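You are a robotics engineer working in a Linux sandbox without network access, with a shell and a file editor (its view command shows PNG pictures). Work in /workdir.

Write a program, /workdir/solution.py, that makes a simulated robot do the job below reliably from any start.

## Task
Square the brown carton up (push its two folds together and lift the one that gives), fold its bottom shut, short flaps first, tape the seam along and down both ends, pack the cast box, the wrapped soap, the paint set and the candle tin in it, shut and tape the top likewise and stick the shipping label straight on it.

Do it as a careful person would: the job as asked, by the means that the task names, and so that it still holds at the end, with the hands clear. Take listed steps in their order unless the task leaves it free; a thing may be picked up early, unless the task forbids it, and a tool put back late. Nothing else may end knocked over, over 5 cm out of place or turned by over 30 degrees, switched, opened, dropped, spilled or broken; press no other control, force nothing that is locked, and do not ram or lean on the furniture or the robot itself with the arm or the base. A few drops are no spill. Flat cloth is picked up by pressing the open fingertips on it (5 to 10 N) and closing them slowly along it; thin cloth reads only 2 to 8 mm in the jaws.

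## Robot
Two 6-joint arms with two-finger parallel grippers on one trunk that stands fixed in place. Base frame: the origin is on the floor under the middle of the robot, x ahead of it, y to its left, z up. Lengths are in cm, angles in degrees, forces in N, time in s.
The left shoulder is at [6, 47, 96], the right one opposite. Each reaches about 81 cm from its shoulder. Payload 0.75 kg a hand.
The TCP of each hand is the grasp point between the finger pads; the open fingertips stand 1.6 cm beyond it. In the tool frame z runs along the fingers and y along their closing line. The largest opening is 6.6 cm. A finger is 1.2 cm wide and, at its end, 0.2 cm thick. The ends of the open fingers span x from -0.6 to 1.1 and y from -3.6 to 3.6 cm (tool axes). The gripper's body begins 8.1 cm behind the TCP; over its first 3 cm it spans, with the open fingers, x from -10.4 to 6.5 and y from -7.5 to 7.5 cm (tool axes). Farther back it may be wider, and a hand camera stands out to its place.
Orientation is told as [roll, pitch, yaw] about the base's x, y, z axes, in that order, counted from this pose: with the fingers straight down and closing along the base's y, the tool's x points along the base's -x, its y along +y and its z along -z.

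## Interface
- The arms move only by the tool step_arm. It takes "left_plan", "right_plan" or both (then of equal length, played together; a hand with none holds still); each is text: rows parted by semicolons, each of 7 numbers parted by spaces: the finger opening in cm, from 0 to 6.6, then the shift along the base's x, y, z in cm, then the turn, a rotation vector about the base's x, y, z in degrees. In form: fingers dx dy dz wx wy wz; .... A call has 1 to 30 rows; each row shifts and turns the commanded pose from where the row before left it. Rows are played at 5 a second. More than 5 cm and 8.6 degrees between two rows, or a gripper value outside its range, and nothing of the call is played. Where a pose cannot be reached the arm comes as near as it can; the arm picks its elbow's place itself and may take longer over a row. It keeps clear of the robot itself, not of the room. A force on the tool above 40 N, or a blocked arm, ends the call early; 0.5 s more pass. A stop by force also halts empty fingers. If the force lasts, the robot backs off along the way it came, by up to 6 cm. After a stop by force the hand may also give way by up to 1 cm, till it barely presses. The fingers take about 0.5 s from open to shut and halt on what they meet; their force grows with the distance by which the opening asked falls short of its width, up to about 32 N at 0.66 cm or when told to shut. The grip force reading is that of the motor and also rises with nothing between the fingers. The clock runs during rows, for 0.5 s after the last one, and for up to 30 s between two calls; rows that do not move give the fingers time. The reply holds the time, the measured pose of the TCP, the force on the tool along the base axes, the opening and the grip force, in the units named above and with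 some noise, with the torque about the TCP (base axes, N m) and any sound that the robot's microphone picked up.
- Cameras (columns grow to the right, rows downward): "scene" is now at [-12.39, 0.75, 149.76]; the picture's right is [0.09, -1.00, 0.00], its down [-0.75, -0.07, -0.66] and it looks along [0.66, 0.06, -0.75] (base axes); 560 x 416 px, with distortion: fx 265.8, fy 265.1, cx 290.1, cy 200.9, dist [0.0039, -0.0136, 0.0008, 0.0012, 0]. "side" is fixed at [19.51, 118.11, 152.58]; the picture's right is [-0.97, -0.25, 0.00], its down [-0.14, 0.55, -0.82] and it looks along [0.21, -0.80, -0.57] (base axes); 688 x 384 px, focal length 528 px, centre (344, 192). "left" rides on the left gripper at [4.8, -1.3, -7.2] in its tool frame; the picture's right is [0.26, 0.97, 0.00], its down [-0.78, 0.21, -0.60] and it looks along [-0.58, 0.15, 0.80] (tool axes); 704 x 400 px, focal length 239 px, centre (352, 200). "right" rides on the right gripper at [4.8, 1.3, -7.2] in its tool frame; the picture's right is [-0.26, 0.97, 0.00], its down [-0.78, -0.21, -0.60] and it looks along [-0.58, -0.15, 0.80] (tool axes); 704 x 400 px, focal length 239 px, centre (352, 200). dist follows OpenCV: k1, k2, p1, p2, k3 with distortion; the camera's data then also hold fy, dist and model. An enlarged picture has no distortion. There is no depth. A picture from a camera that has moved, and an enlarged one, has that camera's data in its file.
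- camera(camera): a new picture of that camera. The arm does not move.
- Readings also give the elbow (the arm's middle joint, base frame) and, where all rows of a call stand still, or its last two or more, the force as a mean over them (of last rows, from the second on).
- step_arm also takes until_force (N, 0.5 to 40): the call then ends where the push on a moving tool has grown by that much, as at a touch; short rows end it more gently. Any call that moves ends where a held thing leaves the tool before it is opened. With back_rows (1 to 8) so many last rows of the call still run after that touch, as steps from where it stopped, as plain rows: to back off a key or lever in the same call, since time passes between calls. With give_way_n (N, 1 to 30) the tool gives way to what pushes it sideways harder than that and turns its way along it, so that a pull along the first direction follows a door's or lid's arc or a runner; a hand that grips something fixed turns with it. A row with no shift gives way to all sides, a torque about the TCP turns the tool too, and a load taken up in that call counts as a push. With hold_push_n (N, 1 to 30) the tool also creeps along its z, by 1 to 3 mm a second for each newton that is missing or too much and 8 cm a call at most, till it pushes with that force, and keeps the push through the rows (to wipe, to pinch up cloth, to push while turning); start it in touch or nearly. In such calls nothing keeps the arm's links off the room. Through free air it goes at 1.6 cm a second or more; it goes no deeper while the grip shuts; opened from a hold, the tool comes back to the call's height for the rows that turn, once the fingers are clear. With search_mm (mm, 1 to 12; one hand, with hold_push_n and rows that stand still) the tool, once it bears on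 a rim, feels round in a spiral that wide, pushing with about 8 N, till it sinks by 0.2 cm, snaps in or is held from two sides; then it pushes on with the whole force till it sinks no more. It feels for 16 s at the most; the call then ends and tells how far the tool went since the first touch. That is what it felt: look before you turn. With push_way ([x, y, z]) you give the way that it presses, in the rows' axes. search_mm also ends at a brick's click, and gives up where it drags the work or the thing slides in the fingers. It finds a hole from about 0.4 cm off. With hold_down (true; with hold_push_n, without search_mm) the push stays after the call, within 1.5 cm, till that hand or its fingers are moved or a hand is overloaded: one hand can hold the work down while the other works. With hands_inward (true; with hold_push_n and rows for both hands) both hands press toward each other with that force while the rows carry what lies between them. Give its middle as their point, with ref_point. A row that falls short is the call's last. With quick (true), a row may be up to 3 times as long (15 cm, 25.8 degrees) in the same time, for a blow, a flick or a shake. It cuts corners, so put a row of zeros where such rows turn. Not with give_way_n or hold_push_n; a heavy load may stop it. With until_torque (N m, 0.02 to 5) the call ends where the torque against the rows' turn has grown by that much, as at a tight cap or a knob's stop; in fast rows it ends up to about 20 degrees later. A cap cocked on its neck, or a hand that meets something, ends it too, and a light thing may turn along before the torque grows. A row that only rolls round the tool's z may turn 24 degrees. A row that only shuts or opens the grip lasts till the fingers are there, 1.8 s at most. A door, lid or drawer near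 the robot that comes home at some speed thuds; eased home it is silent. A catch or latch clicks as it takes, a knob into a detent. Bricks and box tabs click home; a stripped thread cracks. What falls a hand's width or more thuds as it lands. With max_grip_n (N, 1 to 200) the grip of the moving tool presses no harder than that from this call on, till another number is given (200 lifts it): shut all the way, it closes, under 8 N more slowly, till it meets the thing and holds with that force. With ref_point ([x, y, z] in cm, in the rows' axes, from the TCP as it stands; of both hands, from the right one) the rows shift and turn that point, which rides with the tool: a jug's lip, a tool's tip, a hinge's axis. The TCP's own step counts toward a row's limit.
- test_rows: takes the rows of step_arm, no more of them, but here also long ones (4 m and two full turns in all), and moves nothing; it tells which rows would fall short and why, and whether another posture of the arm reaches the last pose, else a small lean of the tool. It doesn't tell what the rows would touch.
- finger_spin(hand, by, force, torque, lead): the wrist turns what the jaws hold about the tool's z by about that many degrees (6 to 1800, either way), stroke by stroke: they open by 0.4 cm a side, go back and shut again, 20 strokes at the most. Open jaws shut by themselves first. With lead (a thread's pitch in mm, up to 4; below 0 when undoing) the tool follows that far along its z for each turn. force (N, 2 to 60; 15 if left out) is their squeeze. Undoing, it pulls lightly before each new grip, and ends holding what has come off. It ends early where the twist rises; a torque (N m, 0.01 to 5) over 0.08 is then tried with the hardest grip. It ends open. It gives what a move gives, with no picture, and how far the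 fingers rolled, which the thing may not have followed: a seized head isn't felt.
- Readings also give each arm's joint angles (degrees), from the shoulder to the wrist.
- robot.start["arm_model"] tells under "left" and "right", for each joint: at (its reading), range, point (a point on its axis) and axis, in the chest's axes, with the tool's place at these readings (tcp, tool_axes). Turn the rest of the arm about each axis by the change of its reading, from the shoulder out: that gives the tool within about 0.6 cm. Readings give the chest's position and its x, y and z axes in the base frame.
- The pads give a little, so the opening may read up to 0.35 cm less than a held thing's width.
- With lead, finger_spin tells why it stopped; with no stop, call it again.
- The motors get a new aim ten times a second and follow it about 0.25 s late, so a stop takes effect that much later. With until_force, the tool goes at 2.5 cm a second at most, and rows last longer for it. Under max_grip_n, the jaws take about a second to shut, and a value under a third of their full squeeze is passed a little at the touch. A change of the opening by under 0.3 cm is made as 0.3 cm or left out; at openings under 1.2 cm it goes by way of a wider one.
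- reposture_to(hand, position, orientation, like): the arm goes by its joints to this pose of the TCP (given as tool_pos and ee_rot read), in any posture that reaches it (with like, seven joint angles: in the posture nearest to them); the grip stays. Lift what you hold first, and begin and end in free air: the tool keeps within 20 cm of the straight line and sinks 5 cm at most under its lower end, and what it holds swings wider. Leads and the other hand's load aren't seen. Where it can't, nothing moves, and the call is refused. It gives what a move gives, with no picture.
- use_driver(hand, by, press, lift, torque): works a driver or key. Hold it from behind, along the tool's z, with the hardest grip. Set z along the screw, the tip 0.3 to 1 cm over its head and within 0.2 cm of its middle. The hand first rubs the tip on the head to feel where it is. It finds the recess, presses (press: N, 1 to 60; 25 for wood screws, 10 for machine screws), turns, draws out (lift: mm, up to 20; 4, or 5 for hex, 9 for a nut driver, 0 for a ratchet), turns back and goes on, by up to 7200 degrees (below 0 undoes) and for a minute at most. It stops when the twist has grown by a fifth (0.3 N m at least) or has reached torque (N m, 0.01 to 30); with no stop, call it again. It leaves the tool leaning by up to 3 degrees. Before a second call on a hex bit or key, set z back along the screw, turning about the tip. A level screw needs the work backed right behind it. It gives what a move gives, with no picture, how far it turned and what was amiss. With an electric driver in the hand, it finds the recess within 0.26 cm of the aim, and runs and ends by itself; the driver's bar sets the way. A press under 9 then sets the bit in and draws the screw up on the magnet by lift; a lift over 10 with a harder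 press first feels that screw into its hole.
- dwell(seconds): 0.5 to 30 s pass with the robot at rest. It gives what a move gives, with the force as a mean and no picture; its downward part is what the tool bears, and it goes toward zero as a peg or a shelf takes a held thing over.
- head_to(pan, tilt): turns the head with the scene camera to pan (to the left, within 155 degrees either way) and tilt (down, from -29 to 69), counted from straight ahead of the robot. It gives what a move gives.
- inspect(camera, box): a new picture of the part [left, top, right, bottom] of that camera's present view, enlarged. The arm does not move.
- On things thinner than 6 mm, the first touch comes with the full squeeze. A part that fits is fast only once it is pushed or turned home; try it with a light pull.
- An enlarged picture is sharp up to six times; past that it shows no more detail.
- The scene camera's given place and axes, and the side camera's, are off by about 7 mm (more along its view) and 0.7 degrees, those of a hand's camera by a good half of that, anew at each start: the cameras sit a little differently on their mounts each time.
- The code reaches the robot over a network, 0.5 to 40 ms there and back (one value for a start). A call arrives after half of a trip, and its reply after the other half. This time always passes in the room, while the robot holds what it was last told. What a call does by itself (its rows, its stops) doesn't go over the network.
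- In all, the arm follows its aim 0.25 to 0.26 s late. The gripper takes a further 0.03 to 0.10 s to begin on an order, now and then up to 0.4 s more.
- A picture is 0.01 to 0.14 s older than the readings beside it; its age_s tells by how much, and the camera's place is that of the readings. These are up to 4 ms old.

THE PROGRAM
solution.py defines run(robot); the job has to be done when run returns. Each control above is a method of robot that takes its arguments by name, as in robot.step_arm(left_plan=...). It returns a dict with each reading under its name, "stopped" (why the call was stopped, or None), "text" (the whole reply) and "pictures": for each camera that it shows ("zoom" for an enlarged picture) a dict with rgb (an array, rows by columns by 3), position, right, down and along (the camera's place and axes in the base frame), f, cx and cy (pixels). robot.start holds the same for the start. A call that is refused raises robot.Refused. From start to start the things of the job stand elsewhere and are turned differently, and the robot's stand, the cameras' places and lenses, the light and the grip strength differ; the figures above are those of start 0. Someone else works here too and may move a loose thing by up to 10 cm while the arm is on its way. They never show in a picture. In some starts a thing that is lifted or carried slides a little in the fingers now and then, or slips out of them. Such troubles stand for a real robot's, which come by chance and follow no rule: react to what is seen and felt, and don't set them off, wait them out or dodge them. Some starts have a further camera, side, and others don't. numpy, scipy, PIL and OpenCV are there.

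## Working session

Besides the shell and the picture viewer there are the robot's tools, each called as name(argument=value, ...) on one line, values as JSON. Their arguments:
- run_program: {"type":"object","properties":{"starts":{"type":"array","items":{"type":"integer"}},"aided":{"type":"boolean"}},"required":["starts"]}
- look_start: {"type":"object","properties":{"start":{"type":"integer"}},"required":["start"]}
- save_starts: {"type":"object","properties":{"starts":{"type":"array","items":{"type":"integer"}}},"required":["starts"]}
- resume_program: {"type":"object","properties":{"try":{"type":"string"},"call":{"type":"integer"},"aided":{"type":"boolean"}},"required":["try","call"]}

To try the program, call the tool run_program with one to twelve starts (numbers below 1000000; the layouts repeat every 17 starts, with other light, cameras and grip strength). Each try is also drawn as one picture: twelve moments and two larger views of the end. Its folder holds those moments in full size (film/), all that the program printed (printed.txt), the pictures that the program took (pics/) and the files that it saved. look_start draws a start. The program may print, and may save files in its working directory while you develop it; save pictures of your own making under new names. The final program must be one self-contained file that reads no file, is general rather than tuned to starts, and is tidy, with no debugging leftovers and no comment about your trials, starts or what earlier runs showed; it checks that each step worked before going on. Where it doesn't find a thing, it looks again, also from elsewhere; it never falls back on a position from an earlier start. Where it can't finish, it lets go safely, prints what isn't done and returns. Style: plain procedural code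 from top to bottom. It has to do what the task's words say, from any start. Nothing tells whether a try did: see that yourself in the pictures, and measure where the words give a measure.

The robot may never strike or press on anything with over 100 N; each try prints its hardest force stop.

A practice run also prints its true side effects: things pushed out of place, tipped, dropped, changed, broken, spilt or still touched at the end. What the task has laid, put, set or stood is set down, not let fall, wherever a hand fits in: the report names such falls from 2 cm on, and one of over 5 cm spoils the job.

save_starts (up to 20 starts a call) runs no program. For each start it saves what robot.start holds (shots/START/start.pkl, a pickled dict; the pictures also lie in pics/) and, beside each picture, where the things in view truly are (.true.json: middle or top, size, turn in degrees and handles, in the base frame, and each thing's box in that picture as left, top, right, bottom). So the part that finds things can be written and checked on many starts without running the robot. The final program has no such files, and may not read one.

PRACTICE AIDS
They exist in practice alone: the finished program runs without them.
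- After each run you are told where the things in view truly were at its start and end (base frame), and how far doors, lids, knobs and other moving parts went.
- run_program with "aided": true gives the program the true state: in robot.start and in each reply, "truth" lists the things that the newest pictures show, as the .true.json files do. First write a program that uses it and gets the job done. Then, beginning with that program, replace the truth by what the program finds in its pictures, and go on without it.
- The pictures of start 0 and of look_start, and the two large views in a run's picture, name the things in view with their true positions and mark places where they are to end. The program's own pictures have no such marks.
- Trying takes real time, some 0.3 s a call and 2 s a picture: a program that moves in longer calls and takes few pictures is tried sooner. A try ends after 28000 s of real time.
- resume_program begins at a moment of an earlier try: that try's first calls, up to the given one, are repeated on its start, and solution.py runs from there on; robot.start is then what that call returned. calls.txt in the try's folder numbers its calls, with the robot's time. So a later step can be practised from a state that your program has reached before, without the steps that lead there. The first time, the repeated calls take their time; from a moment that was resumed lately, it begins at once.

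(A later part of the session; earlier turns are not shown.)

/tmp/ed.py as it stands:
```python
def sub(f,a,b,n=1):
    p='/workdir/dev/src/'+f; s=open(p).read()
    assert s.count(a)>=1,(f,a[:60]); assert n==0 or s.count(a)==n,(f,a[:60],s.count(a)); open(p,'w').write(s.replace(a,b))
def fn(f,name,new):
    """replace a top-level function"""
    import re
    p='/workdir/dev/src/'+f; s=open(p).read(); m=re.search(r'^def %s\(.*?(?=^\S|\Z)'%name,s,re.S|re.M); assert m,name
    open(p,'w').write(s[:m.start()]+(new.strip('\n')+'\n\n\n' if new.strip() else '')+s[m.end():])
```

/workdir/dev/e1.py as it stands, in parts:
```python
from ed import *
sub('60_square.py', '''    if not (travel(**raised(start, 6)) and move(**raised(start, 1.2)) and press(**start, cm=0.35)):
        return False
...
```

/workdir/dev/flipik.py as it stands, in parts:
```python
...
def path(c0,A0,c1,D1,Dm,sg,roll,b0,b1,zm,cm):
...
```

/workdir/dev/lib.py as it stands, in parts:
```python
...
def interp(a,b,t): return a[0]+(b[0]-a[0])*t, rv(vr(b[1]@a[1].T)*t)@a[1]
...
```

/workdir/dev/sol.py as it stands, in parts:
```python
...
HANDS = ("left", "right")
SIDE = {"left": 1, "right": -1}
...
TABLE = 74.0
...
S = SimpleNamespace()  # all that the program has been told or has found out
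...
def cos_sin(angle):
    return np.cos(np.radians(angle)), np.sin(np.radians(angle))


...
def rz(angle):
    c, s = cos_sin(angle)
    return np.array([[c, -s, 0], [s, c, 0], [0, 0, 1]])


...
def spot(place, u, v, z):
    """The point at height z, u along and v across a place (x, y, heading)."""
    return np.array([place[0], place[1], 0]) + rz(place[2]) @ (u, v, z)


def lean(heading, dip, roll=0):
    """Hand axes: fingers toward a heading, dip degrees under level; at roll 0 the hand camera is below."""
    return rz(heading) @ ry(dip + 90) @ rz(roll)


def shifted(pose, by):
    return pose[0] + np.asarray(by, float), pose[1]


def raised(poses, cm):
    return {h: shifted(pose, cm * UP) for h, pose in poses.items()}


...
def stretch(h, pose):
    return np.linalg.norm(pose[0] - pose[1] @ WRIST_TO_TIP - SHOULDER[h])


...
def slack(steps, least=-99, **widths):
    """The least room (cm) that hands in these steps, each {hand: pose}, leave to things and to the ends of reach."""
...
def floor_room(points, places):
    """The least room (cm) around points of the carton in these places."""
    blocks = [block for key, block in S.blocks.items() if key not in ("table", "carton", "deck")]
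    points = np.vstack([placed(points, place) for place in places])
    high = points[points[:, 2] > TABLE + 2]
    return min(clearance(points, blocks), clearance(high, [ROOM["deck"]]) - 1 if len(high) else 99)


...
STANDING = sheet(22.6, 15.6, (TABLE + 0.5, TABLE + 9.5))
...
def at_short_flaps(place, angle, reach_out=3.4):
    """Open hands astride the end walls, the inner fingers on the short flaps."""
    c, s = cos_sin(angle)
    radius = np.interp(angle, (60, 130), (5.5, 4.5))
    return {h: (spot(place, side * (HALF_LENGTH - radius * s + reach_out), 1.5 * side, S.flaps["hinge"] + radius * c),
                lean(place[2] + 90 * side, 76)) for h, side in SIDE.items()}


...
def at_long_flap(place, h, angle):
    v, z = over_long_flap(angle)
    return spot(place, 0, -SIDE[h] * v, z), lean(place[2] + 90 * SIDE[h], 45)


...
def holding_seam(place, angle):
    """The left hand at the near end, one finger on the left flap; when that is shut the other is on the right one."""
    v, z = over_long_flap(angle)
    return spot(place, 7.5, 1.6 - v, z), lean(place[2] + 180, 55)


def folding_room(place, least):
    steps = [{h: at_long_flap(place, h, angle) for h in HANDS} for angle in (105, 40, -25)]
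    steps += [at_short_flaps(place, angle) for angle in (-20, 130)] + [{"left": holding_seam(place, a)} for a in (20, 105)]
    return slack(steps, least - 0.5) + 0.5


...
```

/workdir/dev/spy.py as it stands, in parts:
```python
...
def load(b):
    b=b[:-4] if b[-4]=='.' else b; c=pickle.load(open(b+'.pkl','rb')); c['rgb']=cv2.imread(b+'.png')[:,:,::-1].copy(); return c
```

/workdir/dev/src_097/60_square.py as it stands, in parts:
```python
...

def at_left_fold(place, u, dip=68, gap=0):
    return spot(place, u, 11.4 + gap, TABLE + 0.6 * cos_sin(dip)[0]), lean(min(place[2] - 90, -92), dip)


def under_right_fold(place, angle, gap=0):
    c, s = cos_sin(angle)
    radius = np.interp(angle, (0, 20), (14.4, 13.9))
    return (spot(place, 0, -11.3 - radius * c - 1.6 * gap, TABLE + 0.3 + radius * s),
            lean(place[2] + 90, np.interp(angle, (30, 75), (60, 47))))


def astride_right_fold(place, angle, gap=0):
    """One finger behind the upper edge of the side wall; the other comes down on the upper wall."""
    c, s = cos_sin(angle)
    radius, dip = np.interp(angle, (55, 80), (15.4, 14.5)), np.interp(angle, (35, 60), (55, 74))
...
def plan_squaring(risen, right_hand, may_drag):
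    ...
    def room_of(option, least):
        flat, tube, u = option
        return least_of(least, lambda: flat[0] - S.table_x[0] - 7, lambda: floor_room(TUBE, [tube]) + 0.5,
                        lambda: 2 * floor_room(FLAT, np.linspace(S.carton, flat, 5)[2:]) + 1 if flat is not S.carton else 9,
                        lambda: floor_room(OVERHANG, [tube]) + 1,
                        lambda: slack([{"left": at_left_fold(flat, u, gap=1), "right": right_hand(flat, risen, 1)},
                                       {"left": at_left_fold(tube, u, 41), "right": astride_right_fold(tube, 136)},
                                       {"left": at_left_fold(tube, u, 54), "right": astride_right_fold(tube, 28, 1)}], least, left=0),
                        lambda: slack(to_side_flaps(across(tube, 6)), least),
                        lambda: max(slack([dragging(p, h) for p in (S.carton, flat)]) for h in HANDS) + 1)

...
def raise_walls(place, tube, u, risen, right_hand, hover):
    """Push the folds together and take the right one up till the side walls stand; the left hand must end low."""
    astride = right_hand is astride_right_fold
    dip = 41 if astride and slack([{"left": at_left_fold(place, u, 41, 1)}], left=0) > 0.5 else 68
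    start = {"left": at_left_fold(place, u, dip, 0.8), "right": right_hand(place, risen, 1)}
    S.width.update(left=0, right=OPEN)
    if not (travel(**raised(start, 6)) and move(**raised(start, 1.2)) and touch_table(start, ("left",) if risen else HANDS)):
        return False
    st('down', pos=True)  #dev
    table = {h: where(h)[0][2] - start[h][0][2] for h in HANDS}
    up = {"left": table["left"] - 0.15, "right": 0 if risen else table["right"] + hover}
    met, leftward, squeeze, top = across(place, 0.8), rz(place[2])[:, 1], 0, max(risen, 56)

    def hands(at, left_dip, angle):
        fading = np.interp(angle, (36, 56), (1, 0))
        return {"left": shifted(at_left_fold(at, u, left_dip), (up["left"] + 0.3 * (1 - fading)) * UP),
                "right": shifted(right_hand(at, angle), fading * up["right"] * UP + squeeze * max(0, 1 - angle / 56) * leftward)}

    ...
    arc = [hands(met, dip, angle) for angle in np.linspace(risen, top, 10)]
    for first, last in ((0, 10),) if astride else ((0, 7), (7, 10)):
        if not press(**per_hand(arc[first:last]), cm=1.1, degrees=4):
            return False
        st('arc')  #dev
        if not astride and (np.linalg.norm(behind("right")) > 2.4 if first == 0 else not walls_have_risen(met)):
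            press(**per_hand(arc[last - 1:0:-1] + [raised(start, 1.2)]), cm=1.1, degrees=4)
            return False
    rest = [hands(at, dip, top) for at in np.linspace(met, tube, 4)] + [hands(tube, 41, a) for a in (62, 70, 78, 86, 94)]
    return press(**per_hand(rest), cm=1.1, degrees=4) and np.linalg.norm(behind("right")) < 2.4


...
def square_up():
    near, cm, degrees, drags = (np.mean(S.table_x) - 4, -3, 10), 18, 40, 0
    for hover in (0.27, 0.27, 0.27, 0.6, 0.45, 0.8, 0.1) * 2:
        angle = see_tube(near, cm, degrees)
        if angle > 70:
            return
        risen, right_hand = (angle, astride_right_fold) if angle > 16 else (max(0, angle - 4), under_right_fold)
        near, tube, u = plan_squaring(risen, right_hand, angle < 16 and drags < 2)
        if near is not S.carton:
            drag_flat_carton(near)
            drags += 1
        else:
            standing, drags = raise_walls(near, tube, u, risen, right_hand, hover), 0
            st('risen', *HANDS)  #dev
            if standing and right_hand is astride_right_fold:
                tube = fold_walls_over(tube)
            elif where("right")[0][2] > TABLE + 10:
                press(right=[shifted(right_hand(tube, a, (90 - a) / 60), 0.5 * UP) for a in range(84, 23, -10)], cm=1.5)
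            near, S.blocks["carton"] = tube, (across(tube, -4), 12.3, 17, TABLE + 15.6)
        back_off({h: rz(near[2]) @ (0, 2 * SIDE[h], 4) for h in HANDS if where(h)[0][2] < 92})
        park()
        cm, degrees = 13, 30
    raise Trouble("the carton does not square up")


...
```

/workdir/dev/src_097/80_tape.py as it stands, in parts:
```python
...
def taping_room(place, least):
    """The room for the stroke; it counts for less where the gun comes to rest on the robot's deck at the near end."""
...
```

```bash
cd /workdir; for r in 098_start1006 098_start1023 096_start343 096_start275; do echo "#### $r"; ./lgs $r 2 2 zzzz 150 | head -34; done
```

```text
#### 098_start1006
 30 == 2 squaring the carton up t=36 wall=79
 31 tube 2 err [-0.31 -0.06 -0.35] 0.98 | (39.5,-15.3,74.2) -64 0
 31 chose (array([ 31.5 , -10.5 , 25.65]), array([ 36.69, -21.32, 4.65]), 1) room 0.3
 34 on r e(0.0,-0.2,0.5) F(-4,-2,14) | (39.6,-15.3,74.2) -64 0
 35 dragged r e(1.1,-0.9,0.6) F(8,-6,13) | (35.6,-12.5,74.2) -73 0
 39 tube 2 err [-0.26 0. -0.26] 0.95 | (35.2,-12.3,74.2) -75 0
 39 chose (array([ 34.94, -12.3 , 14.74]), array([ 35.7 , -15.2 , 14.74]), -2) room -0.3
 44 down l(29.9,-1.2,74.4) e(0.0,-0.2,0.4) F(-5,8,8) w0.0 r(41.9,-38.8,74.1) e(-0.0,-0.1,0.3) F(-5,-0,8) | (35.2,-12.3,74.2) -75 0
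 46 in l(30.0,-1.2,74.4) e(0.1,-0.1,0.2) F(-2,4,-1) w0.0 r(41.1,-37.3,74.3) e(-0.2,-1.0,-0.3) F(7,-8,-4) | (34.6,-11.9,74.2) -78 0
 47 arc l e(0.1,-0.0,0.1) F(-1,5,-0) w0.0 r e(0.4,-1.1,-0.1) F(0,-9,-1) lw=37 rw=37 | (34.5,-11.9,74.2) -78 0
 48 arc l e(0.1,0.0,-0.1) F(2,2,2) w0.0 r e(0.7,-1.0,0.4) F(5,-9,6) lw=55 rw=55 | (34.5,-11.9,74.2) -78 0
 49 risen? 1.00 lw=55 rw=55 | (34.5,-11.9,74.2) -78 0
 50 risen l e(0.1,0.2,-0.2) F(-0,-1,6) w0.0 r e(0.4,-0.1,1.0) F(9,-0,10) lw=96 rw=96 | (35.5,-15.3,74.6) -79 2
 54 tube 38 err [-0.78 -0.06 -0.42] 0.97 rw=34 | (35.4,-15.3,74.2) -78 0
 54 chose (array([ 34.62, -15.36, 11.58]), array([ 35.23, -18.3 , 11.58]), -2) room 0.4
 58 down l(30.4,-3.9,74.4) e(0.1,-0.1,0.4) F(-4,7,7) w0.0 r(39.1,-37.0,84.0) e(0.0,-0.0,0.2) F(1,0,3) lw=34 rw=34 | (35.4,-15.3,74.2) -78 0
 60 in l(30.5,-4.0,74.5) e(0.2,-0.1,0.2) F(0,-1,1) w0.0 r(38.4,-33.8,83.9) e(0.0,-0.1,0.1) F(6,-2,-2) lw=39 rw=39 | (35.3,-14.8,74.2) -79 0
 61 arc l e(0.3,-0.1,-0.1) F(3,-3,-2) w0.0 r e(0.3,-0.2,-0.0) F(1,-1,-5) lw=55 rw=55 | (35.4,-14.9,74.3) -78 1
 62 risen l e(0.4,0.2,-0.2) F(-0,2,6) w0.0 r e(0.6,-0.1,0.8) F(-2,-3,7) lw=94 rw=94 | (36.3,-18.4,74.2) -77 0
 63 left r e(0.6,0.0,0.8) F(-4,-3,8) lw=94 rw=94 | (36.4,-18.4,74.2) -77 0
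 64 136 r e(0.4,-0.2,0.8) F(-7,-9,14) lw=135 rw=135 | (36.5,-19.0,74.2) -77 0
 64 chose [ 34.42 -14.38 11.58] room -0.1
 70 tube 90 err [-0.46 0.18 -1.82] 0.96 | (35.8,-15.5,74.2) -82 0
 70 == 3 standing it on end t=162 wall=310
#### 098_start1023
 30 == 2 squaring the carton up t=35 wall=78
 31 tube 2 err [-0.37 0.02 -0.24] 0.99 | (39.5,-15.3,74.2) -64 0
 31 chose (array([ 31.5 , -10.5 , 25.76]), array([ 36.72, -21.31, 4.76]), 1) room 0.3
 34 on r e(0.1,0.0,0.5) F(-2,-2,21) | (39.5,-15.3,74.2) -64 0
 35 dragged r e(1.3,0.1,0.6) F(10,-1,14) | (32.6,-10.3,74.5) -64 2
 39 tube 2 err [-0.26 0.16 -0.64] 0.94 | (32.2,-10.1,74.2) -65 0
 39 chose (array([31.94, -9.94, 24.36]), array([ 36.89, -20.87, 5.36]), -2) room 0.1
 44 down l(25.1,0.2,74.3) e(0.0,-0.2,0.5) F(-4,10,12) w0.0 r(43.3,-34.7,74.1) e(0.1,0.1,0.3) F(-1,-3,10) | (32.2,-10.1,74.2) -65 0
 46 in l(25.2,0.2,74.3) e(0.1,-0.2,0.2) F(-2,4,-1) w0.0 r(42.2,-33.7,74.2) e(-0.0,-1.1,-0.4) F(10,-8,-3) | (31.7,-9.8,74.2) -66 0
 47 arc l e(0.1,-0.1,0.1) F(-3,5,2) w0.0 r e(0.7,-1.2,0.0) F(4,-9,1) lw=37 rw=37 | (31.6,-9.8,74.2) -66 0
 48 arc l e(0.1,-0.1,-0.2) F(2,-4,-1) w0.0 r e(1.0,-1.2,0.4) F(10,-11,8) lbf=4 lw=54 rw=54 | (31.7,-9.8,74.2) -66 0
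 49 risen? 1.00 lbf=4 lw=54 rw=54 | (31.7,-9.8,74.2) -66 0
 51 risen l e(0.8,0.3,-0.1) F(3,1,3) w0.0 r e(0.5,0.3,1.0) F(6,-1,10) lw=96 rw=96 | (37.4,-20.7,74.5) -87 2
 55 tube 38 err [-0.85 0.09 -0.01] 0.97 rw=34 | (37.4,-20.7,74.2) -86 0
 55 chose (array([ 36.55, -20.61, 3.99]), array([ 36.76, -23.6 , 4.99]), 1) room 0.6
 60 down l(36.6,-8.5,74.3) e(-0.1,-0.1,0.5) F(-8,13,9) w0.0 r(38.1,-42.6,83.8) e(-0.0,-0.0,0.0) F(1,-1,2) lw=34 rw=34 | (37.4,-20.7,74.2) -86 0
 62 in l(36.6,-8.5,74.4) e(-0.1,-0.1,0.2) F(-6,8,1) w0.0 r(37.8,-39.3,83.7) e(-0.0,-0.1,-0.1) F(4,-1,-3) lw=38 rw=38 | (37.4,-20.1,74.2) -86 0
 63 arc l e(-0.1,-0.1,-0.1) F(6,-7,-1) w0.0 r e(0.3,-0.1,-0.1) F(-0,-0,-4) lw=55 rw=55 | (37.5,-20.1,74.3) -86 1
 64 risen l e(0.6,0.3,-0.1) F(3,0,1) w0.0 r e(0.7,-0.1,0.8) F(-4,-3,11) lw=94 rw=94 | (38.1,-23.7,74.2) -85 0
 65 left r e(0.7,0.1,0.7) F(-6,-2,11) lw=94 rw=94 | (38.1,-23.6,74.2) -85 0
 66 136 r e(0.5,-0.2,0.8) F(-7,-8,16) lw=135 rw=135 | (38.2,-24.4,74.2) -85 0
 66 chose [ 35.89 -13.64 4.99] room 0.5
 67 ! fold_walls_over<square_up row 13 (right hand): F passed its limit at 40 N (the reading 
 72 tube 90 err [-0.47 0.56 0.57] 0.96 | (37.1,-15.5,74.2) -92 0
 72 == 3 standing it on end t=162 wall=323
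#### 096_start343
 30 == 2 squaring the carton up t=36 wall=97
 31 tube 2 err [-0.37 0. -0.35] 1.00 | (39.5,-15.3,74.2) -64 0
 31 chose (array([ 31.5 , -10.5 , 25.65]), array([ 36.69, -21.32, 4.65]), 1) room 0.3
 34 on r e(0.0,-0.0,0.5) F(-3,-2,11) | (39.5,-15.3,74.2) -64 0
 35 dragged r e(1.1,-0.6,0.6) F(8,-5,12) | (35.5,-12.5,74.2) -74 0
 39 tube 2 err [-0.26 0.06 -0.24] 0.98 | (34.9,-12.2,74.2) -76 0
 39 chose (array([ 34.64, -12.14, 13.76]), array([ 35.35, -15.05, 13.76]), -2) room -0.3
 43 down l(29.7,-0.9,74.3) e(-0.0,-0.2,0.6) F(-5,10,9) w0.0 r(41.3,-38.6,74.1) e(0.1,0.1,0.2) F(-7,0,8) | (34.9,-12.2,74.2) -76 0
 45 in l(29.7,-0.9,74.4) e(-0.1,-0.2,0.2) F(1,1,6) w0.0 r(40.6,-37.3,74.4) e(0.0,-1.0,-0.1) F(7,-8,-5) | (34.6,-11.7,74.2) -78 0
 46 arc l e(-0.0,-0.1,0.1) F(-2,2,4) w0.0 r e(0.6,-1.2,0.0) F(-2,-12,2) ltf=4 lw=37 | (34.7,-11.7,74.3) -78 1
 47 arc l e(-0.0,0.1,-0.1) F(3,-1,0) w0.0 r e(1.0,-0.9,0.5) F(1,-9,6) ltf=4 lw=56 | (34.6,-11.7,74.3) -78 0
 48 risen? 1.00 ltf=4 lw=56 | (34.6,-11.7,74.3) -78 0
 48 forced abort; astride from 8
 49 risen l e(-0.2,0.3,-1.0) F(5,-6,-4) w0.0 r e(0.2,0.0,0.2) F(-7,1,2) lw=10 | (34.5,-11.6,74.2) -79 0
 52 tube 10 err [-0.29 0.05 -0.08] 0.96 | (34.5,-11.6,74.2) -79 0
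 52 chose (array([ 34.21, -11.55, 10.92]), array([ 35.35, -17.45, 10.92]), -2) room 0.5
 56 down l(30.1,-0.2,74.4) e(0.1,-0.3,0.6) F(-9,13,15) w0.0 r(38.8,-36.1,77.1) e(-0.2,0.1,-0.0) F(-4,-0,3) lw=10 | (34.5,-11.6,74.2) -79 0
 58 in l(30.3,-0.3,74.3) e(0.3,-0.3,0.1) F(0,-2,2) w0.0 r(38.1,-32.7,76.9) e(-0.2,0.1,-0.3) F(5,-2,-4) lw=11 | (34.5,-11.6,74.2) -79 0
 59 arc l e(0.3,-0.3,-0.2) F(4,-5,-1) w0.0 r e(1.0,-0.9,1.1) F(-8,-22,16) ltf=4 lw=29 | (34.3,-11.1,76.9) -80 14
 60 ! raise_walls<square_up row 19 (left hand): F passed its limit at 40 N (the readings 
 60 risen l e(0.0,0.0,0.0) F(-1,4,6) w0.0 r e(0.0,0.0,0.0) F(1,1,2) lw=24 | (36.0,-16.5,77.7) -80 18
 61 ! square_up<drive row 6 (right hand): F passed its limit at 45 N (the readings 
 64 tube 14 err [-0.75 0.15 0.28] 0.97 | (35.6,-15.3,74.2) -78 0
 64 chose (array([ 34.85, -15.15, 12.28]), array([ 36.13, -21.01, 12.28]), -2) room 0.6
 67 down l(30.5,-3.8,74.6) e(0.2,-0.2,0.3) F(0,0,2) w0.0 r(40.3,-39.6,78.3) e(0.1,-0.1,0.1) F(1,-1,3) lw=12 | (35.6,-15.3,74.2) -78 0
 69 in l(30.5,-3.7,74.5) e(0.2,-0.1,0.1) F(1,-0,-0) w0.0 r(39.3,-36.3,78.0) e(-0.1,-0.2,-0.2) F(5,-2,-4) lw=13 | (35.5,-14.6,74.2) -78 0
 70 arc l e(0.1,0.1,-0.3) F(5,-7,-2) w0.0 r e(0.5,-0.5,-0.1) F(1,-2,-2) lw=50 | (35.6,-14.5,74.7) -77 3
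 71 risen l e(-0.0,0.4,-0.3) F(-1,2,2) w0.0 r e(1.0,-0.1,1.0) F(-6,-3,12) lw=93 | (36.9,-20.8,74.5) -77 2
 72 left r e(0.9,-0.0,0.8) F(-4,-2,10) | (37.2,-20.5,74.2) -76 0
 73 136 r e(0.7,-0.4,0.8) F(-4,-7,14) lw=135 | (37.6,-21.9,74.2) -76 0
 73 chose [ 34.85 -15.15 12.28] room 0.3
 79 tube 90 err [-0.49 0.29 -0.96] 0.95 | (36.4,-16.5,74.2) -80 0
 79 == END t=192 wall=460 | (36.4,-16.5,74.2) -80 0
#### 096_start275
 30 == 2 squaring the carton up t=36 wall=96
 31 tube 2 err [-0.43 0. -0.24] 0.99 | (39.5,-15.3,74.2) -64 0
 31 chose (array([ 31.5 , -10.5 , 25.76]), array([ 36.72, -21.31, 4.76]), 1) room 0.3
 34 on r e(-0.3,-0.3,0.5) F(-2,-1,7) | (39.5,-15.3,74.2) -64 0
 35 dragged r e(1.3,-1.0,0.6) F(7,-9,14) | (36.4,-11.2,74.3) -79 1
 39 tube 2 err [-0.34 0. 0.29] 0.97 | (36.1,-11.0,74.2) -81 0
 39 chose (array([ 35.76, -11. , 9.29]), array([ 37.21, -19.88, 9.29]), -2) room -0.1
 43 down l(31.8,0.6,74.1) e(0.0,-0.2,0.3) F(-7,10,10) w0.0 r(40.5,-37.9,74.6) e(0.3,0.1,0.3) F(-1,-0,3) | (36.1,-11.0,74.2) -81 0
 45 in l(31.9,0.5,74.2) e(0.1,-0.3,0.2) F(0,1,0) w0.0 r(39.8,-36.2,75.1) e(0.0,-0.7,0.0) F(5,-8,-0) | (36.1,-10.9,74.3) -81 1
 46 in l(31.9,0.4,74.2) e(0.1,-0.3,0.3) F(-1,1,-1) w0.0 r(39.8,-36.2,75.1) e(0.1,-1.1,0.0) F(4,-15,0) | (36.1,-10.9,74.3) -81 1
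 47 arc l e(0.1,-0.4,0.3) F(2,-2,0) w0.0 r e(0.2,-0.0,-0.2) F(-1,-0,-4) | (36.1,-10.9,74.2) -81 0
 48 arc l e(0.1,-0.3,-0.0) F(2,-2,-3) w0.0 r e(0.4,-0.1,-0.1) F(-0,1,-5) | (36.1,-10.9,74.2) -81 0
 49 risen? 0.00 | (36.1,-10.9,74.2) -81 0
 50 risen l e(-0.2,0.1,-0.9) F(5,-6,-3) w0.0 r e(0.2,-0.0,0.2) F(-4,1,2) | (36.1,-10.9,74.2) -81 0
 53 tube 2 err [-0.27 0.02 -0.43] 0.97 | (36.1,-10.9,74.2) -81 0
 53 chose (array([ 35.83, -10.88, 8.57]), array([ 37.17, -19.78, 8.57]), -2) room -0.1
 57 down l(32.2,0.8,74.1) e(0.2,-0.1,0.3) F(-7,11,12) w0.0 r(40.1,-38.1,74.1) e(0.2,-0.2,0.3) F(-6,-1,5) | (36.1,-10.9,74.2) -81 0
 59 in l(32.6,0.7,74.2) e(0.5,-0.2,0.3) F(-2,5,-0) w0.0 r(39.6,-36.5,74.2) e(0.0,-1.0,-0.4) F(6,-10,-4) | (35.7,-10.5,74.3) -84 0
 60 arc l e(0.8,0.1,0.2) F(-2,6,-1) w0.0 r e(0.6,-1.1,0.0) F(1,-10,0) lw=38 | (35.7,-10.4,74.2) -85 0
 61 arc l e(0.8,0.2,-0.1) F(2,2,1) w0.0 r e(0.9,-1.0,0.5) F(-0,-10,7) ltf=4 lw=56 | (35.7,-10.4,74.2) -85 0
 62 risen? 1.00 ltf=4 lw=56 | (35.7,-10.4,74.2) -85 0
 62 forced abort; astride from 8
 63 risen l e(0.4,0.2,-0.9) F(4,-7,-5) w0.0 r e(0.3,-0.0,0.1) F(-4,1,2) lw=17 | (35.7,-10.3,74.5) -86 3
 66 tube 18 err [-0.35 -0.12 1.17] 0.98 | (35.7,-10.3,74.5) -86 3
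 66 chose (array([ 35.35, -10.42, 5.17]), array([ 36.16, -19.38, 5.17]), -2) room -0.6
 70 down l(32.1,1.4,74.1) e(-0.2,-0.2,0.3) F(-5,10,10) w0.0 r(37.5,-35.3,79.3) e(-0.0,-0.4,0.1) F(1,-0,3) lw=17 | (35.7,-10.3,74.5) -86 3
 72 in l(32.1,1.2,74.2) e(-0.1,-0.4,0.2) F(1,-0,0) w0.0 r(37.2,-31.9,79.2) e(-0.1,-0.4,-0.0) F(3,-1,-3) lw=18 | (35.7,-10.3,74.5) -86 2
 73 arc l e(-0.2,-0.3,-0.1) F(1,-2,-2) w0.0 r e(0.6,-0.6,0.1) F(-1,-2,-3) lw=54 | (35.9,-10.6,74.6) -85 2
 74 risen l e(0.8,0.5,-0.1) F(0,10,9) w0.0 r e(1.4,-0.9,1.8) F(-4,-13,20) lw=84 | (37.3,-19.1,74.9) -84 4
 78 tube 30 err [-0.84 0.12 0.2 ] 0.98 | (36.8,-19.3,74.2) -86 0
 78 chose (array([ 35.96, -19.18, 4.2 ]), array([ 35.96, -19.18, 5.2 ]), -2) room 0.4
 82 down l(33.3,-6.8,74.1) e(0.2,0.4,0.3) F(-5,8,5) w0.0 r(37.4,-42.5,82.4) e(-0.2,-0.1,0.2) F(1,-1,2) lw=27 | (36.8,-19.3,74.2) -86 0
 84 in l(33.5,-6.9,74.1) e(0.4,0.2,0.2) F(3,-6,2) w0.0 r(37.3,-39.1,82.4) e(-0.1,-0.1,0.3) F(5,-1,-3) lw=30 | (36.8,-18.4,74.2) -86 0
 85 arc l e(0.4,0.3,-0.1) F(5,-8,-2) w0.0 r e(0.1,-0.1,0.2) F(0,-2,-4) lw=54 | (36.8,-18.3,74.4) -86 1
```

```bash
cd /workdir/dev; cat > e40.py <<'E'
from ed import *
fn('60_square.py','under_right_fold','''def under_right_fold(place, angle, gap=0):
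    """Both fingertips behind the right fold; the hand starts steeper where a thing lies under its camera."""
    def pose(risen, out, first_dip):
        c, s = cos_sin(risen)
        radius = np.interp(risen, (0, 20), (14.4, 13.9))
        return (spot(place, 0, -11.3 - radius * c - 1.6 * out, TABLE + 0.3 + radius * s),
                lean(place[2] + 90, np.interp(risen, (2, 14, 30, 75), (first_dip, 60, 60, 47))))

    return pose(angle, gap, np.interp(slack([{"right": pose(0, 1, 60)}]), (0.6, 1.6), (68, 60)))
''')
sub('60_square.py','''def under_right_fold(''','''def first_left_dip(place, u, right_hand):
    dips = (41, 54, 68) if right_hand is astride_right_fold else (68,)
    return max(dips, key=lambda dip: min(slack([{"left": at_left_fold(place, u, dip, 1)}], left=0), 0.5))


def under_right_fold(''')
sub('60_square.py','''def at_left_fold(place, u, dip=68, gap=0):''','''def at_left_fold(place, u, dip, gap=0):''')
sub('60_square.py','''lambda: slack([{"left": at_left_fold(flat, u, gap=1), "right": right_hand(flat, risen, 1)},
                                       {"left": at_left_fold(tube, u, 41), "right": astride_right_fold(tube, 136)},
                                       {"left": at_left_fold(tube, u, 54), "right": astride_right_fold(tube, 28, 1)}], least, left=0),''',
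'''lambda: slack([{"left": at_left_fold(tube, u, 41), "right": astride_right_fold(tube, 136)},
                                       {"left": at_left_fold(tube, u, 54), "right": astride_right_fold(tube, 28, 1)}], least, left=0),
                        lambda: slack([{"left": at_left_fold(flat, u, first_left_dip(flat, u, right_hand), 1),
                                        "right": right_hand(flat, risen, 1)}], least, left=0),''')
sub('60_square.py','''    astride = right_hand is astride_right_fold
    dip = 41 if astride and slack([{"left": at_left_fold(place, u, 41, 1)}], left=0) > 0.5 else 68
''','''    astride, dip = right_hand is astride_right_fold, first_left_dip(place, u, right_hand)
''')
sub('60_square.py','''    rest = [hands(at, dip, top) for at in np.linspace(met, tube, 4)] + [hands(tube, 41, a) for a in (62, 70, 78, 86, 94)]
''','''    rest = [hands(met + (tube - met) * t, dip - max(0, dip - 54) * t**2, top) for t in np.linspace(0, 1, 5)]
    rest += [hands(tube, 41, angle) for angle in (62, 70, 78, 86, 94)]
''')
sub('60_square.py','(0.27, 0.27, 0.27, 0.6, 0.45, 0.8, 0.1) * 2','(0.27, 0.27, 0.27, 0.1, 0.6, 0.45, 0.8) * 2')
E
python3 e40.py; cd ..; grep -n "at_left_fold" dev/src/*.py; ./build -u 3; python3 dev/lint.py; for r in 098_start357 098_start1003; do echo "#### $r"; ./lgs $r 3 4 zzzz 170 | head -40; done; cat build
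```

```text
dev/src/60_square.py:35:def at_left_fold(place, u, dip, gap=0):
dev/src/60_square.py:41:    return max(dips, key=lambda dip: min(slack([{"left": at_left_fold(place, u, dip, 1)}], left=0), 0.5))
dev/src/60_square.py:86:                        lambda: slack([{"left": at_left_fold(tube, u, 41), "right": astride_right_fold(tube, 136)},
dev/src/60_square.py:87:                                       {"left": at_left_fold(tube, u, 54), "right": astride_right_fold(tube, 28, 1)}], least, left=0),
dev/src/60_square.py:88:                        lambda: slack([{"left": at_left_fold(flat, u, first_left_dip(flat, u, right_hand), 1),
dev/src/60_square.py:133:    start = {"left": at_left_fold(place, u, dip, 0.8), "right": right_hand(place, risen, 1)}
dev/src/60_square.py:144:        return {"left": shifted(at_left_fold(at, u, left_dip), (up["left"] + 0.3 * (1 - fading)) * UP),
undefined set() unused set()
#### 098_start357
 63 == 3 standing it on end t=117 wall=215
 63 chose (array([42., 0., 0.]), 96) room -0.5
 66 gripped l e(-0.0,0.2,-0.2) F(-2,4,4) w0.3 r e(0.5,0.1,0.0) F(-3,-5,3) w0.3 | (44.9,-2.0,74.2) -81 0
 67 aloft l e(0.4,-0.4,-0.1) F(4,-4,1) w0.3 r e(0.7,-0.0,-0.6) F(5,3,1) w0.3 | (31.4,-0.4,86.7) -89 62
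 69 ! tip_up<stand_on_end ['left hand out of reach, approached as far as the arm can: row 15 (row 15: the arm is stretched; short by 0.6 cm and 0.0 degrees)', 'right hand
 69 stood l e(0.0,0.0,0.0) F(-3,3,3) w0.3 r e(0.0,0.0,0.0) F(-4,-4,1) w0.3 | (35.6,-0.2,86.3) -88 87
 75 carton [43.66 -0.06 90.38] [-0.29 -0.09 -0.62] 0.99 0 0 0 | (36.3,-0.1,86.4) -89 90
 76 == 4 fold t=152 wall=295
 76 chose [ 42. -4.5 150. ] room -1.2
 78 carton [43.62 0.08 90.62] [-0.33 0.05 -0.38] 0.90 | (36.3,-0.1,86.4) -89 90
 81 pinched l e(0.3,-0.2,-0.0) F(-4,3,-0) w0.3 r e(-0.2,-0.3,-0.4) F(0,-1,3) w0.2 | (36.4,-0.2,86.4) -89 90
 82 shifted l e(0.0,-0.0,-0.1) F(6,-6,12) w0.3 r e(0.2,-0.2,0.2) F(4,2,8) w0.2 lw=87 rw=87 | (38.7,-11.2,86.6) -28 90
 86 carton [ 42.74 -4.8 152.75] [ 0.35 -0.25 0.75] 0.94 0 0 0 | (38.8,-11.3,86.4) -28 90
 87 chose [ 42. -4.5 150. ] room -1.2
 88 ! travel<come_to_carton ['right hand out of reach, approached as far as the arm can: row 19 (row 19: the arm is stretched; short by 1.3 cm and 1.0 degrees)']
 89 carton [ 42.74 -4.8 152.75] [ 0.35 -0.25 0.75] 0.95 lw=87 rw=87 | (38.8,-11.3,86.4) -28 90
 91 130 l e(0.3,0.1,-1.0) F(6,-10,2) r e(-0.7,0.4,-0.4) F(-10,-4,3) fbf=-5 lbf=141 rbf=128 | (40.3,-11.7,86.4) -22 90
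 94 ! crease_short_flaps<fold_shut row 1 (left hand): the held thing left the tool; the command 
 95 creased l e(-0.0,-0.0,0.0) F(1,-2,0) w1.0 r e(0.0,-0.1,-0.0) F(-0,-0,0) w1.1 lbf=171 rbf=171 lw=87 rw=87 | (39.6,-11.7,86.5) -23 90
 97 ! crease_short_flaps<fold_shut ['right hand out of reach, approached as far as the arm can: row 7 (row 7: the arm is stretched; short by 0.5 cm and 0.0 degrees)']
 99 carton [ 43.1 -5. 156.69] [ 0.09 -0.19 0.69] 0.95 lw=87 rw=87 | (39.9,-11.8,86.4) -24 90
102 long l(43.5,-3.1,92.2) e(0.0,0.2,2.0) F(2,-3,5) r(42.4,-6.0,91.6) e(0.4,0.2,1.4) F(3,1,12) kbf=86 lw=87 rw=87 | (40.1,-10.8,86.4) -27 90
106 held l(35.7,-1.1,91.9) e(-0.4,0.2,1.8) F(-2,-1,8) w3.2 fbf=88 kbf=87 lw=87 rw=87 | (40.0,-11.0,86.4) -27 90
107 carton [ 43.52 -4.44 153.77] [ 0.05 -0.26 0.77] 0.79 fbf=88 kbf=87 lw=87 | (40.0,-11.0,86.4) -27 90
107 == END t=236 wall=450 fbf=88 kbf=87 lw=87 | (40.0,-11.0,86.4) -27 90
#### 098_start1003
 63 == 3 standing it on end t=115 wall=209
 63 chose (array([42., 0., 0.]), 96) room -0.5
 66 gripped l e(0.1,0.2,-0.4) F(-1,-1,2) w0.3 r e(0.3,0.1,-0.1) F(-1,-3,2) w0.3 | (44.9,-1.9,74.2) -81 0
 67 aloft l e(0.5,-0.0,-0.9) F(6,-7,0) w0.3 r e(0.4,0.3,-0.9) F(8,8,2) w0.3 | (31.2,-0.1,86.7) -89 62
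 69 ! tip_up<stand_on_end ['right hand out of reach, approached as far as the arm can: row 15 (row 15: joint 3 at its end (1 is at the shoulder); short by 0.7 cm and 0.0 
 69 stood l e(0.0,0.0,0.0) F(-4,3,4) w0.3 r e(0.0,0.0,0.0) F(1,0,3) w0.3 | (36.7,0.1,86.0) -90 84
 75 carton [45.94 -0.06 88.56] [-0.31 -0.13 -0.44] 0.99 0 0 0 | (38.6,0.2,86.4) -91 90
 76 == 4 fold t=151 wall=279
 76 chose [ 42. -4.5 150. ] room -1.2
 78 carton [46. -0.06 89. ] [-0.25 -0.13 0. ] 0.89 | (38.6,0.2,86.4) -91 90
 81 pinched l e(0.5,0.2,-0.2) F(-4,2,1) w0.3 r e(-0.3,-0.0,-0.6) F(5,6,1) w0.3 | (38.7,0.3,86.4) -91 90
 82 shifted l e(0.3,0.2,-0.2) F(8,-7,10) w0.3 r e(0.1,-0.2,0.2) F(3,1,7) w0.3 rbf=-4 | (38.7,-11.0,86.7) -30 89
 86 carton [ 43.28 -4.56 150.56] [ 0.27 -0.15 -0.44] 0.95 0 0 0 | (39.3,-11.1,86.4) -29 90
 87 chose [ 42. -4.5 150. ] room -1.2
 89 carton [ 43.16 -4.62 151.19] [ 0.15 -0.21 0.19] 0.83 | (39.3,-11.1,86.4) -29 90
 91 130 l e(0.1,0.2,-0.2) F(8,-8,1) r e(-0.5,0.3,0.5) F(-5,-1,4) fbf=-4 lbf=137 rbf=124 | (40.2,-10.6,86.4) -28 90
 94 ! crease_short_flaps<fold_shut row 1 (right hand): the held thing left the tool; the comman 
 95 creased l e(0.0,-0.1,0.1) F(2,-3,2) w1.3 r e(0.0,-0.0,-0.0) F(-1,0,0) w0.9 lbf=167 rbf=170 | (39.8,-10.9,86.4) -29 90
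 97 ! crease_short_flaps<fold_shut ['right hand out of reach, approached as far as the arm can: row 7 (row 7: the arm is stretched; short by 0.9 cm and 0.0 degrees)']
 99 carton [ 41.8 -8.62 146.81] [-0.07 -1.54 -0.19] 0.74 | (37.7,-13.5,86.0) -33 76
101 carton [ 44.22 -2.5 153.75] [-0.13 -0.08 -0.25] 0.95 95 0 0 | (41.0,-9.3,86.4) -26 90
105 long l(44.9,-1.1,91.6) e(-0.1,-0.1,1.3) F(4,-2,13) r(43.9,-3.6,91.8) e(0.4,0.3,1.5) F(3,2,13) | (40.6,-9.0,86.4) -26 90
109 held l(37.1,1.0,91.9) e(-0.5,0.1,1.8) F(-1,-1,8) w3.2 fbf=89 kbf=87 | (40.7,-8.9,86.4) -26 90
110 carton [ 44.16 -2.24 154.22] [ 0.11 -0.22 0.22] 0.82 fbf=89 kbf=87 | (40.7,-8.9,86.4) -26 90
110 == END t=244 wall=442 fbf=89 kbf=87 | (40.7,-8.9,86.4) -26 90
#!/usr/bin/env python3
"""build [final] | build [RUN STEP] [-u LAST]; lines ending in #dev are dropped from the final"""
import sys,glob,pickle,os,re
os.chdir('/workdir'); a=sys.argv[1:]
src=''.join(open(f).read() for f in sorted(glob.glob('dev/src/*.py')))
clean=''.join(l for l in src.splitlines(True) if not l.rstrip().endswith('#dev')).rstrip()+'\n'
open('dev/sol.py','w').write(clean)
if a==['final']: open('solution.py','w').write(clean); compile(clean,'s','exec'); print('final',len(clean.splitlines()),'lines'); sys.exit()
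until=None; resume=None; exp=''
if '-x' in a: i=a.index('-x'); exp=open(a[i+1]).read(); a=a[:i]+a[i+2:]
if '-u' in a: i=a.index('-u'); until=int(a[i+1]); a=a[:i]+a[i+2:]
if a:
    run=os.path.basename(sorted(glob.glob('runs/'+a[0]+('' if '_' in a[0] else '*')))[0]); resume=(run,int(a[1]))
    print('try',run,'call',pickle.load(open('runs/%s/ck/%02d.pkl'%resume,'rb'))['n'])
src+='\nimport sys; sys.path.insert(0,"/workdir/dev")\nfrom spy import log,st,D,flaps,drive\nexec(open("/workdir/dev/extra.py").read())\ndef run(robot): drive(robot,globals(),%r,%r)\n'%(resume,until)
src+=exp
compile(src,'s','exec'); open('solution.py','w').write(src)
```

```bash
cd /workdir; cat > /tmp/q3.py <<'E'
import sys,pickle; sys.path.insert(0,'/workdir/dev')
from reg import *
ck=pickle.load(open('/workdir/runs/098_start357/ck/04.pkl','rb')); vars(S).update(ck['S'])
print(S.table_x, {k:(np.round(b[0],1),np.round(b[1:],1)) for k,b in S.blocks.items() if k not in('table','deck','mast')})
for place in [(42,-4.5,150),(43.5,-4.5,154),(41,-4.5,150),(39,-4.5,150),(41,-4.5,160)]:
    place=np.array(place,float); print(place, 'tape %.1f fold %.1f'%(taping_room(place,-99),folding_room(place,-99)), 'floor %.1f'%floor_room(STANDING,[place]))
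    def sh(n,step): print('  ',n,{h:'%.1f r%.1f'%(stretch(h,p),slack([{h:p}])) for h,p in step.items()})
    for a in (105,40,-25): sh('long%d'%a,{h: at_long_flap(place, h, a) for h in HANDS})
    sh('outside',{h: shifted(at_long_flap(place, h, -25), rz(place[2]) @ (0, -2.5 * SIDE[h], 1)) for h in HANDS})
    for a in (-20,20,60,130): sh('short%d'%a,at_short_flaps(place,a))
    sh('short-20+6',raised(at_short_flaps(place,-20),6)); sh('short130+14',raised(at_short_flaps(place,130,1.8),14))
    for a in (20,105): sh('hold%d'%a,{'left':holding_seam(place,a)})
E
python3 /tmp/q3.py; grep -n "def taping_room" -A14 dev/src/80_tape.py; grep -n "def shut_and_tape" -A40 dev/src/80_tape.py
```

```text
(np.float64(33.0), np.float64(78.5)) {('leaflet', 0): (array([98.5, 10. ,  0. ]), array([20, 25, 80])), ('leaflet', 1): (array([102.3,  10. ,   0. ]), array([20, 25, 86])), ('leaflet', 2): (array([106.1,  10. ,   0. ]), array([20, 25, 92])), ('leaflet', 3): (array([109.9,  10. ,   0. ]), array([ 20,  25, 101])), ('feeder', 0): (array([ 64.9,  42.9, -11.7]), array([ 6. ,  5.9, 81.5])), ('feeder', 1): (array([ 59. ,  44.1, -11.7]), array([ 2.3,  3.8, 81.5])), ('candle tin', 0): (array([38.1, 43.5,  0. ]), array([ 2.7,  2.7, 77.7])), ('wrapped soap', 0): (array([47.2, 32.4, 90. ]), array([ 3.9,  2.6, 76.6])), ('cast box', 0): (array([39.1, 32.6, 71.5]), array([ 4.2,  2.7, 77. ])), ('tape gun', 0): (array([ 62.2, -26.8,  49.7]), array([ 5.2,  5.2, 79.8])), ('tape gun', 1): (array([ 55.9, -38.1,  49.7]), array([ 6.5,  1.2, 78.6])), ('tape gun', 2): (array([ 70.4, -23.7,  49.7]), array([ 3.8,  2.8, 79.6])), ('paint set', 0): (array([ 38.8, -26.5, -86.6]), array([ 4.6,  1.7, 77.2])), 'carton': (array([43.7, -0.1, 90.4]), array([11.3,  7.8, 98.6]))}
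[ 42.   -4.5 150. ] tape -1.2 fold -0.8 floor 6.0
   long105 {'left': '58.6 r1.5', 'right': '40.6 r1.0'}
   long40 {'left': '59.5 r0.6', 'right': '40.1 r2.7'}
   long-25 {'left': '59.0 r1.1', 'right': '34.1 r2.6'}
   outside {'left': '59.3 r0.8', 'right': '32.5 r3.1'}
   short-20 {'left': '51.2 r8.9', 'right': '61.4 r-1.3'}
   short20 {'left': '54.2 r5.9', 'right': '59.9 r0.2'}
   short60 {'left': '55.7 r4.4', 'right': '58.0 r2.1'}
   short130 {'left': '53.0 r7.1', 'right': '56.9 r3.2'}
   short-20+6 {'left': '53.9 r6.2', 'right': '63.7 r-3.6'}
   short130+14 {'left': '59.3 r0.8', 'right': '61.1 r-1.0'}
   hold20 {'left': '47.2 r8.6'}
   hold105 {'left': '47.4 r7.3'}
[ 43.5  -4.5 154. ] tape -1.0 fold -3.0 floor 7.5
   long105 {'left': '58.7 r1.4', 'right': '42.0 r2.3'}
   long40 {'left': '59.3 r0.8', 'right': '41.6 r3.9'}
   long-25 {'left': '58.5 r1.6', 'right': '35.8 r4.0'}
   outside {'left': '58.7 r1.4', 'right': '34.3 r4.6'}
   short-20 {'left': '52.2 r7.9', 'right': '63.6 r-3.5'}
   short20 {'left': '55.2 r4.9', 'right': '61.9 r-1.8'}
   short60 {'left': '56.6 r3.5', 'right': '59.8 r0.3'}
   short130 {'left': '53.9 r6.2', 'right': '58.9 r1.2'}
   short-20+6 {'left': '54.9 r5.2', 'right': '65.9 r-5.8'}
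   short130+14 {'left': '60.1 r-0.0', 'right': '62.8 r-2.7'}
   hold20 {'left': '48.3 r9.3'}
   hold105 {'left': '48.8 r8.1'}
[ 41.   -4.5 150. ] tape -0.4 fold -0.0 floor 6.0
   long105 {'left': '57.9 r2.2', 'right': '40.0 r0.7'}
   long40 {'left': '58.7 r1.4', 'right': '39.5 r2.5'}
   long-25 {'left': '58.2 r1.9', 'right': '33.4 r2.4'}
   outside {'left': '58.5 r1.6', 'right': '31.9 r2.9'}
   short-20 {'left': '50.7 r9.4', 'right': '60.6 r-0.5'}
   short20 {'left': '53.7 r6.4', 'right': '59.1 r1.0'}
   short60 {'left': '55.2 r4.9', 'right': '57.3 r2.8'}
   short130 {'left': '52.5 r7.6', 'right': '56.2 r3.9'}
   short-20+6 {'left': '53.5 r6.6', 'right': '62.9 r-2.8'}
   short130+14 {'left': '58.8 r1.3', 'right': '60.4 r-0.3'}
   hold20 {'left': '46.8 r8.6'}
   hold105 {'left': '47.0 r7.4'}
[ 39.   -4.5 150. ] tape 1.1 fold 0.7 floor 5.0
   long105 {'left': '56.4 r3.7', 'right': '38.7 r0.2'}
   long40 {'left': '57.2 r2.9', 'right': '38.2 r2.1'}
   long-25 {'left': '56.6 r3.5', 'right': '32.2 r2.0'}
   outside {'left': '56.8 r3.3', 'right': '30.6 r2.6'}
   short-20 {'left': '49.9 r10.2', 'right': '59.0 r1.1'}
   short20 {'left': '52.8 r7.3', 'right': '57.6 r2.5'}
   short60 {'left': '54.2 r5.9', 'right': '55.9 r4.2'}
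   short130 {'left': '51.4 r7.7', 'right': '54.7 r5.4'}
   short-20+6 {'left': '52.7 r7.4', 'right': '61.4 r-1.3'}
   short130+14 {'left': '57.9 r2.2', 'right': '59.1 r1.0'}
   hold20 {'left': '46.0 r8.7'}
   hold105 {'left': '46.3 r7.5'}
[ 41.   -4.5 160. ] tape 1.8 fold -2.6 floor 6.7
   long105 {'left': '55.1 r5.0', 'right': '40.9 r3.1'}
   long40 {'left': '55.6 r4.5', 'right': '40.6 r4.6'}
   long-25 {'left': '53.9 r6.2', 'right': '35.3 r5.2'}
   outside {'left': '53.7 r6.4', 'right': '34.0 r5.9'}
   short-20 {'left': '51.9 r8.2', 'right': '63.2 r-3.1'}
   short20 {'left': '54.4 r5.7', 'right': '61.2 r-1.1'}
   short60 {'left': '55.6 r4.5', 'right': '59.0 r1.1'}
   short130 {'left': '53.0 r7.1', 'right': '58.1 r2.0'}
   short-20+6 {'left': '54.6 r5.5', 'right': '65.4 r-5.3'}
   short130+14 {'left': '59.1 r1.0', 'right': '62.0 r-1.9'}
   hold20 {'left': '48.2 r10.6'}
   hold105 {'left': '49.3 r9.6'}
68:def taping_room(place, least):
69-    """The room for the stroke; it counts for less where the gun comes to rest on the robot's deck at the near end."""
70-    far, near = with_gun(place, BEFORE_FAR_END), with_gun(place, [(3.5, 0, 10), (11, 0, 10)] + DOWN_NEAR_END[1:])
71-    return least_of(least, lambda: max(clearance(near[-1][0] + HELD_GUN @ near[-1][1].T, [ROOM["deck"]]) - 0.5, 0.9),
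72-                    lambda: slack([{"left": pinning(place)}] + [{"right": pose} for pose in far], least),
73-                    lambda: slack([{"right": pose} for pose in near], least - 1) + 1,
74-                    lambda: floor_room(hand_points(far[1], 2, [HELD_GUN]), [(0, 0, 0)]))
75-
76-
77-def on_gun_handle(place):
78-    poses = [(spot(place, GRIP[0] + 0.3, GRIP[1], TABLE + 0.45), lean(place[2] + 180 + twist, 90)) for twist in (0, 3, 6, 9)]
79-    return next((pose for pose in poses if reach("right", pose) > 5), poses[-1])
80-
81-
82-def turn_gun_over(place):
257:def shut_and_tape(room_of):
258-    """Fold the upper flaps shut and tape them, again where the tape has gaps."""
259-    ends = np.zeros(2, bool)
260-    for _ in range(4):
261-        if S.flaps["left"] == S.flaps["right"] == 90:
262-            S.width["left"] = OPEN
263-            come_to_carton(lambda place: {"left": shifted(pinning(place), 7 * UP)})
264-            pin_carton()
265-            S.busy = {"left"}
266-        else:
267-            fold_shut(room_of)
268-        ends |= tape_seam()
269-        see_carton({"left": 50}, {"right": 50}, {"left": 50, "right": 50})
270-        taped = all(tape_seen(S.flaps["hinge"]))
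271-        if S.flaps["left"] == S.flaps["right"] == 90 and ends.all() and taped:
272-            return
273-    if min(S.flaps["left"], S.flaps["right"]) < 90:
274-        raise Trouble("the tape does not hold the flaps")
275-    S.doubts.append("the tape may have gaps")
276-
277-
```

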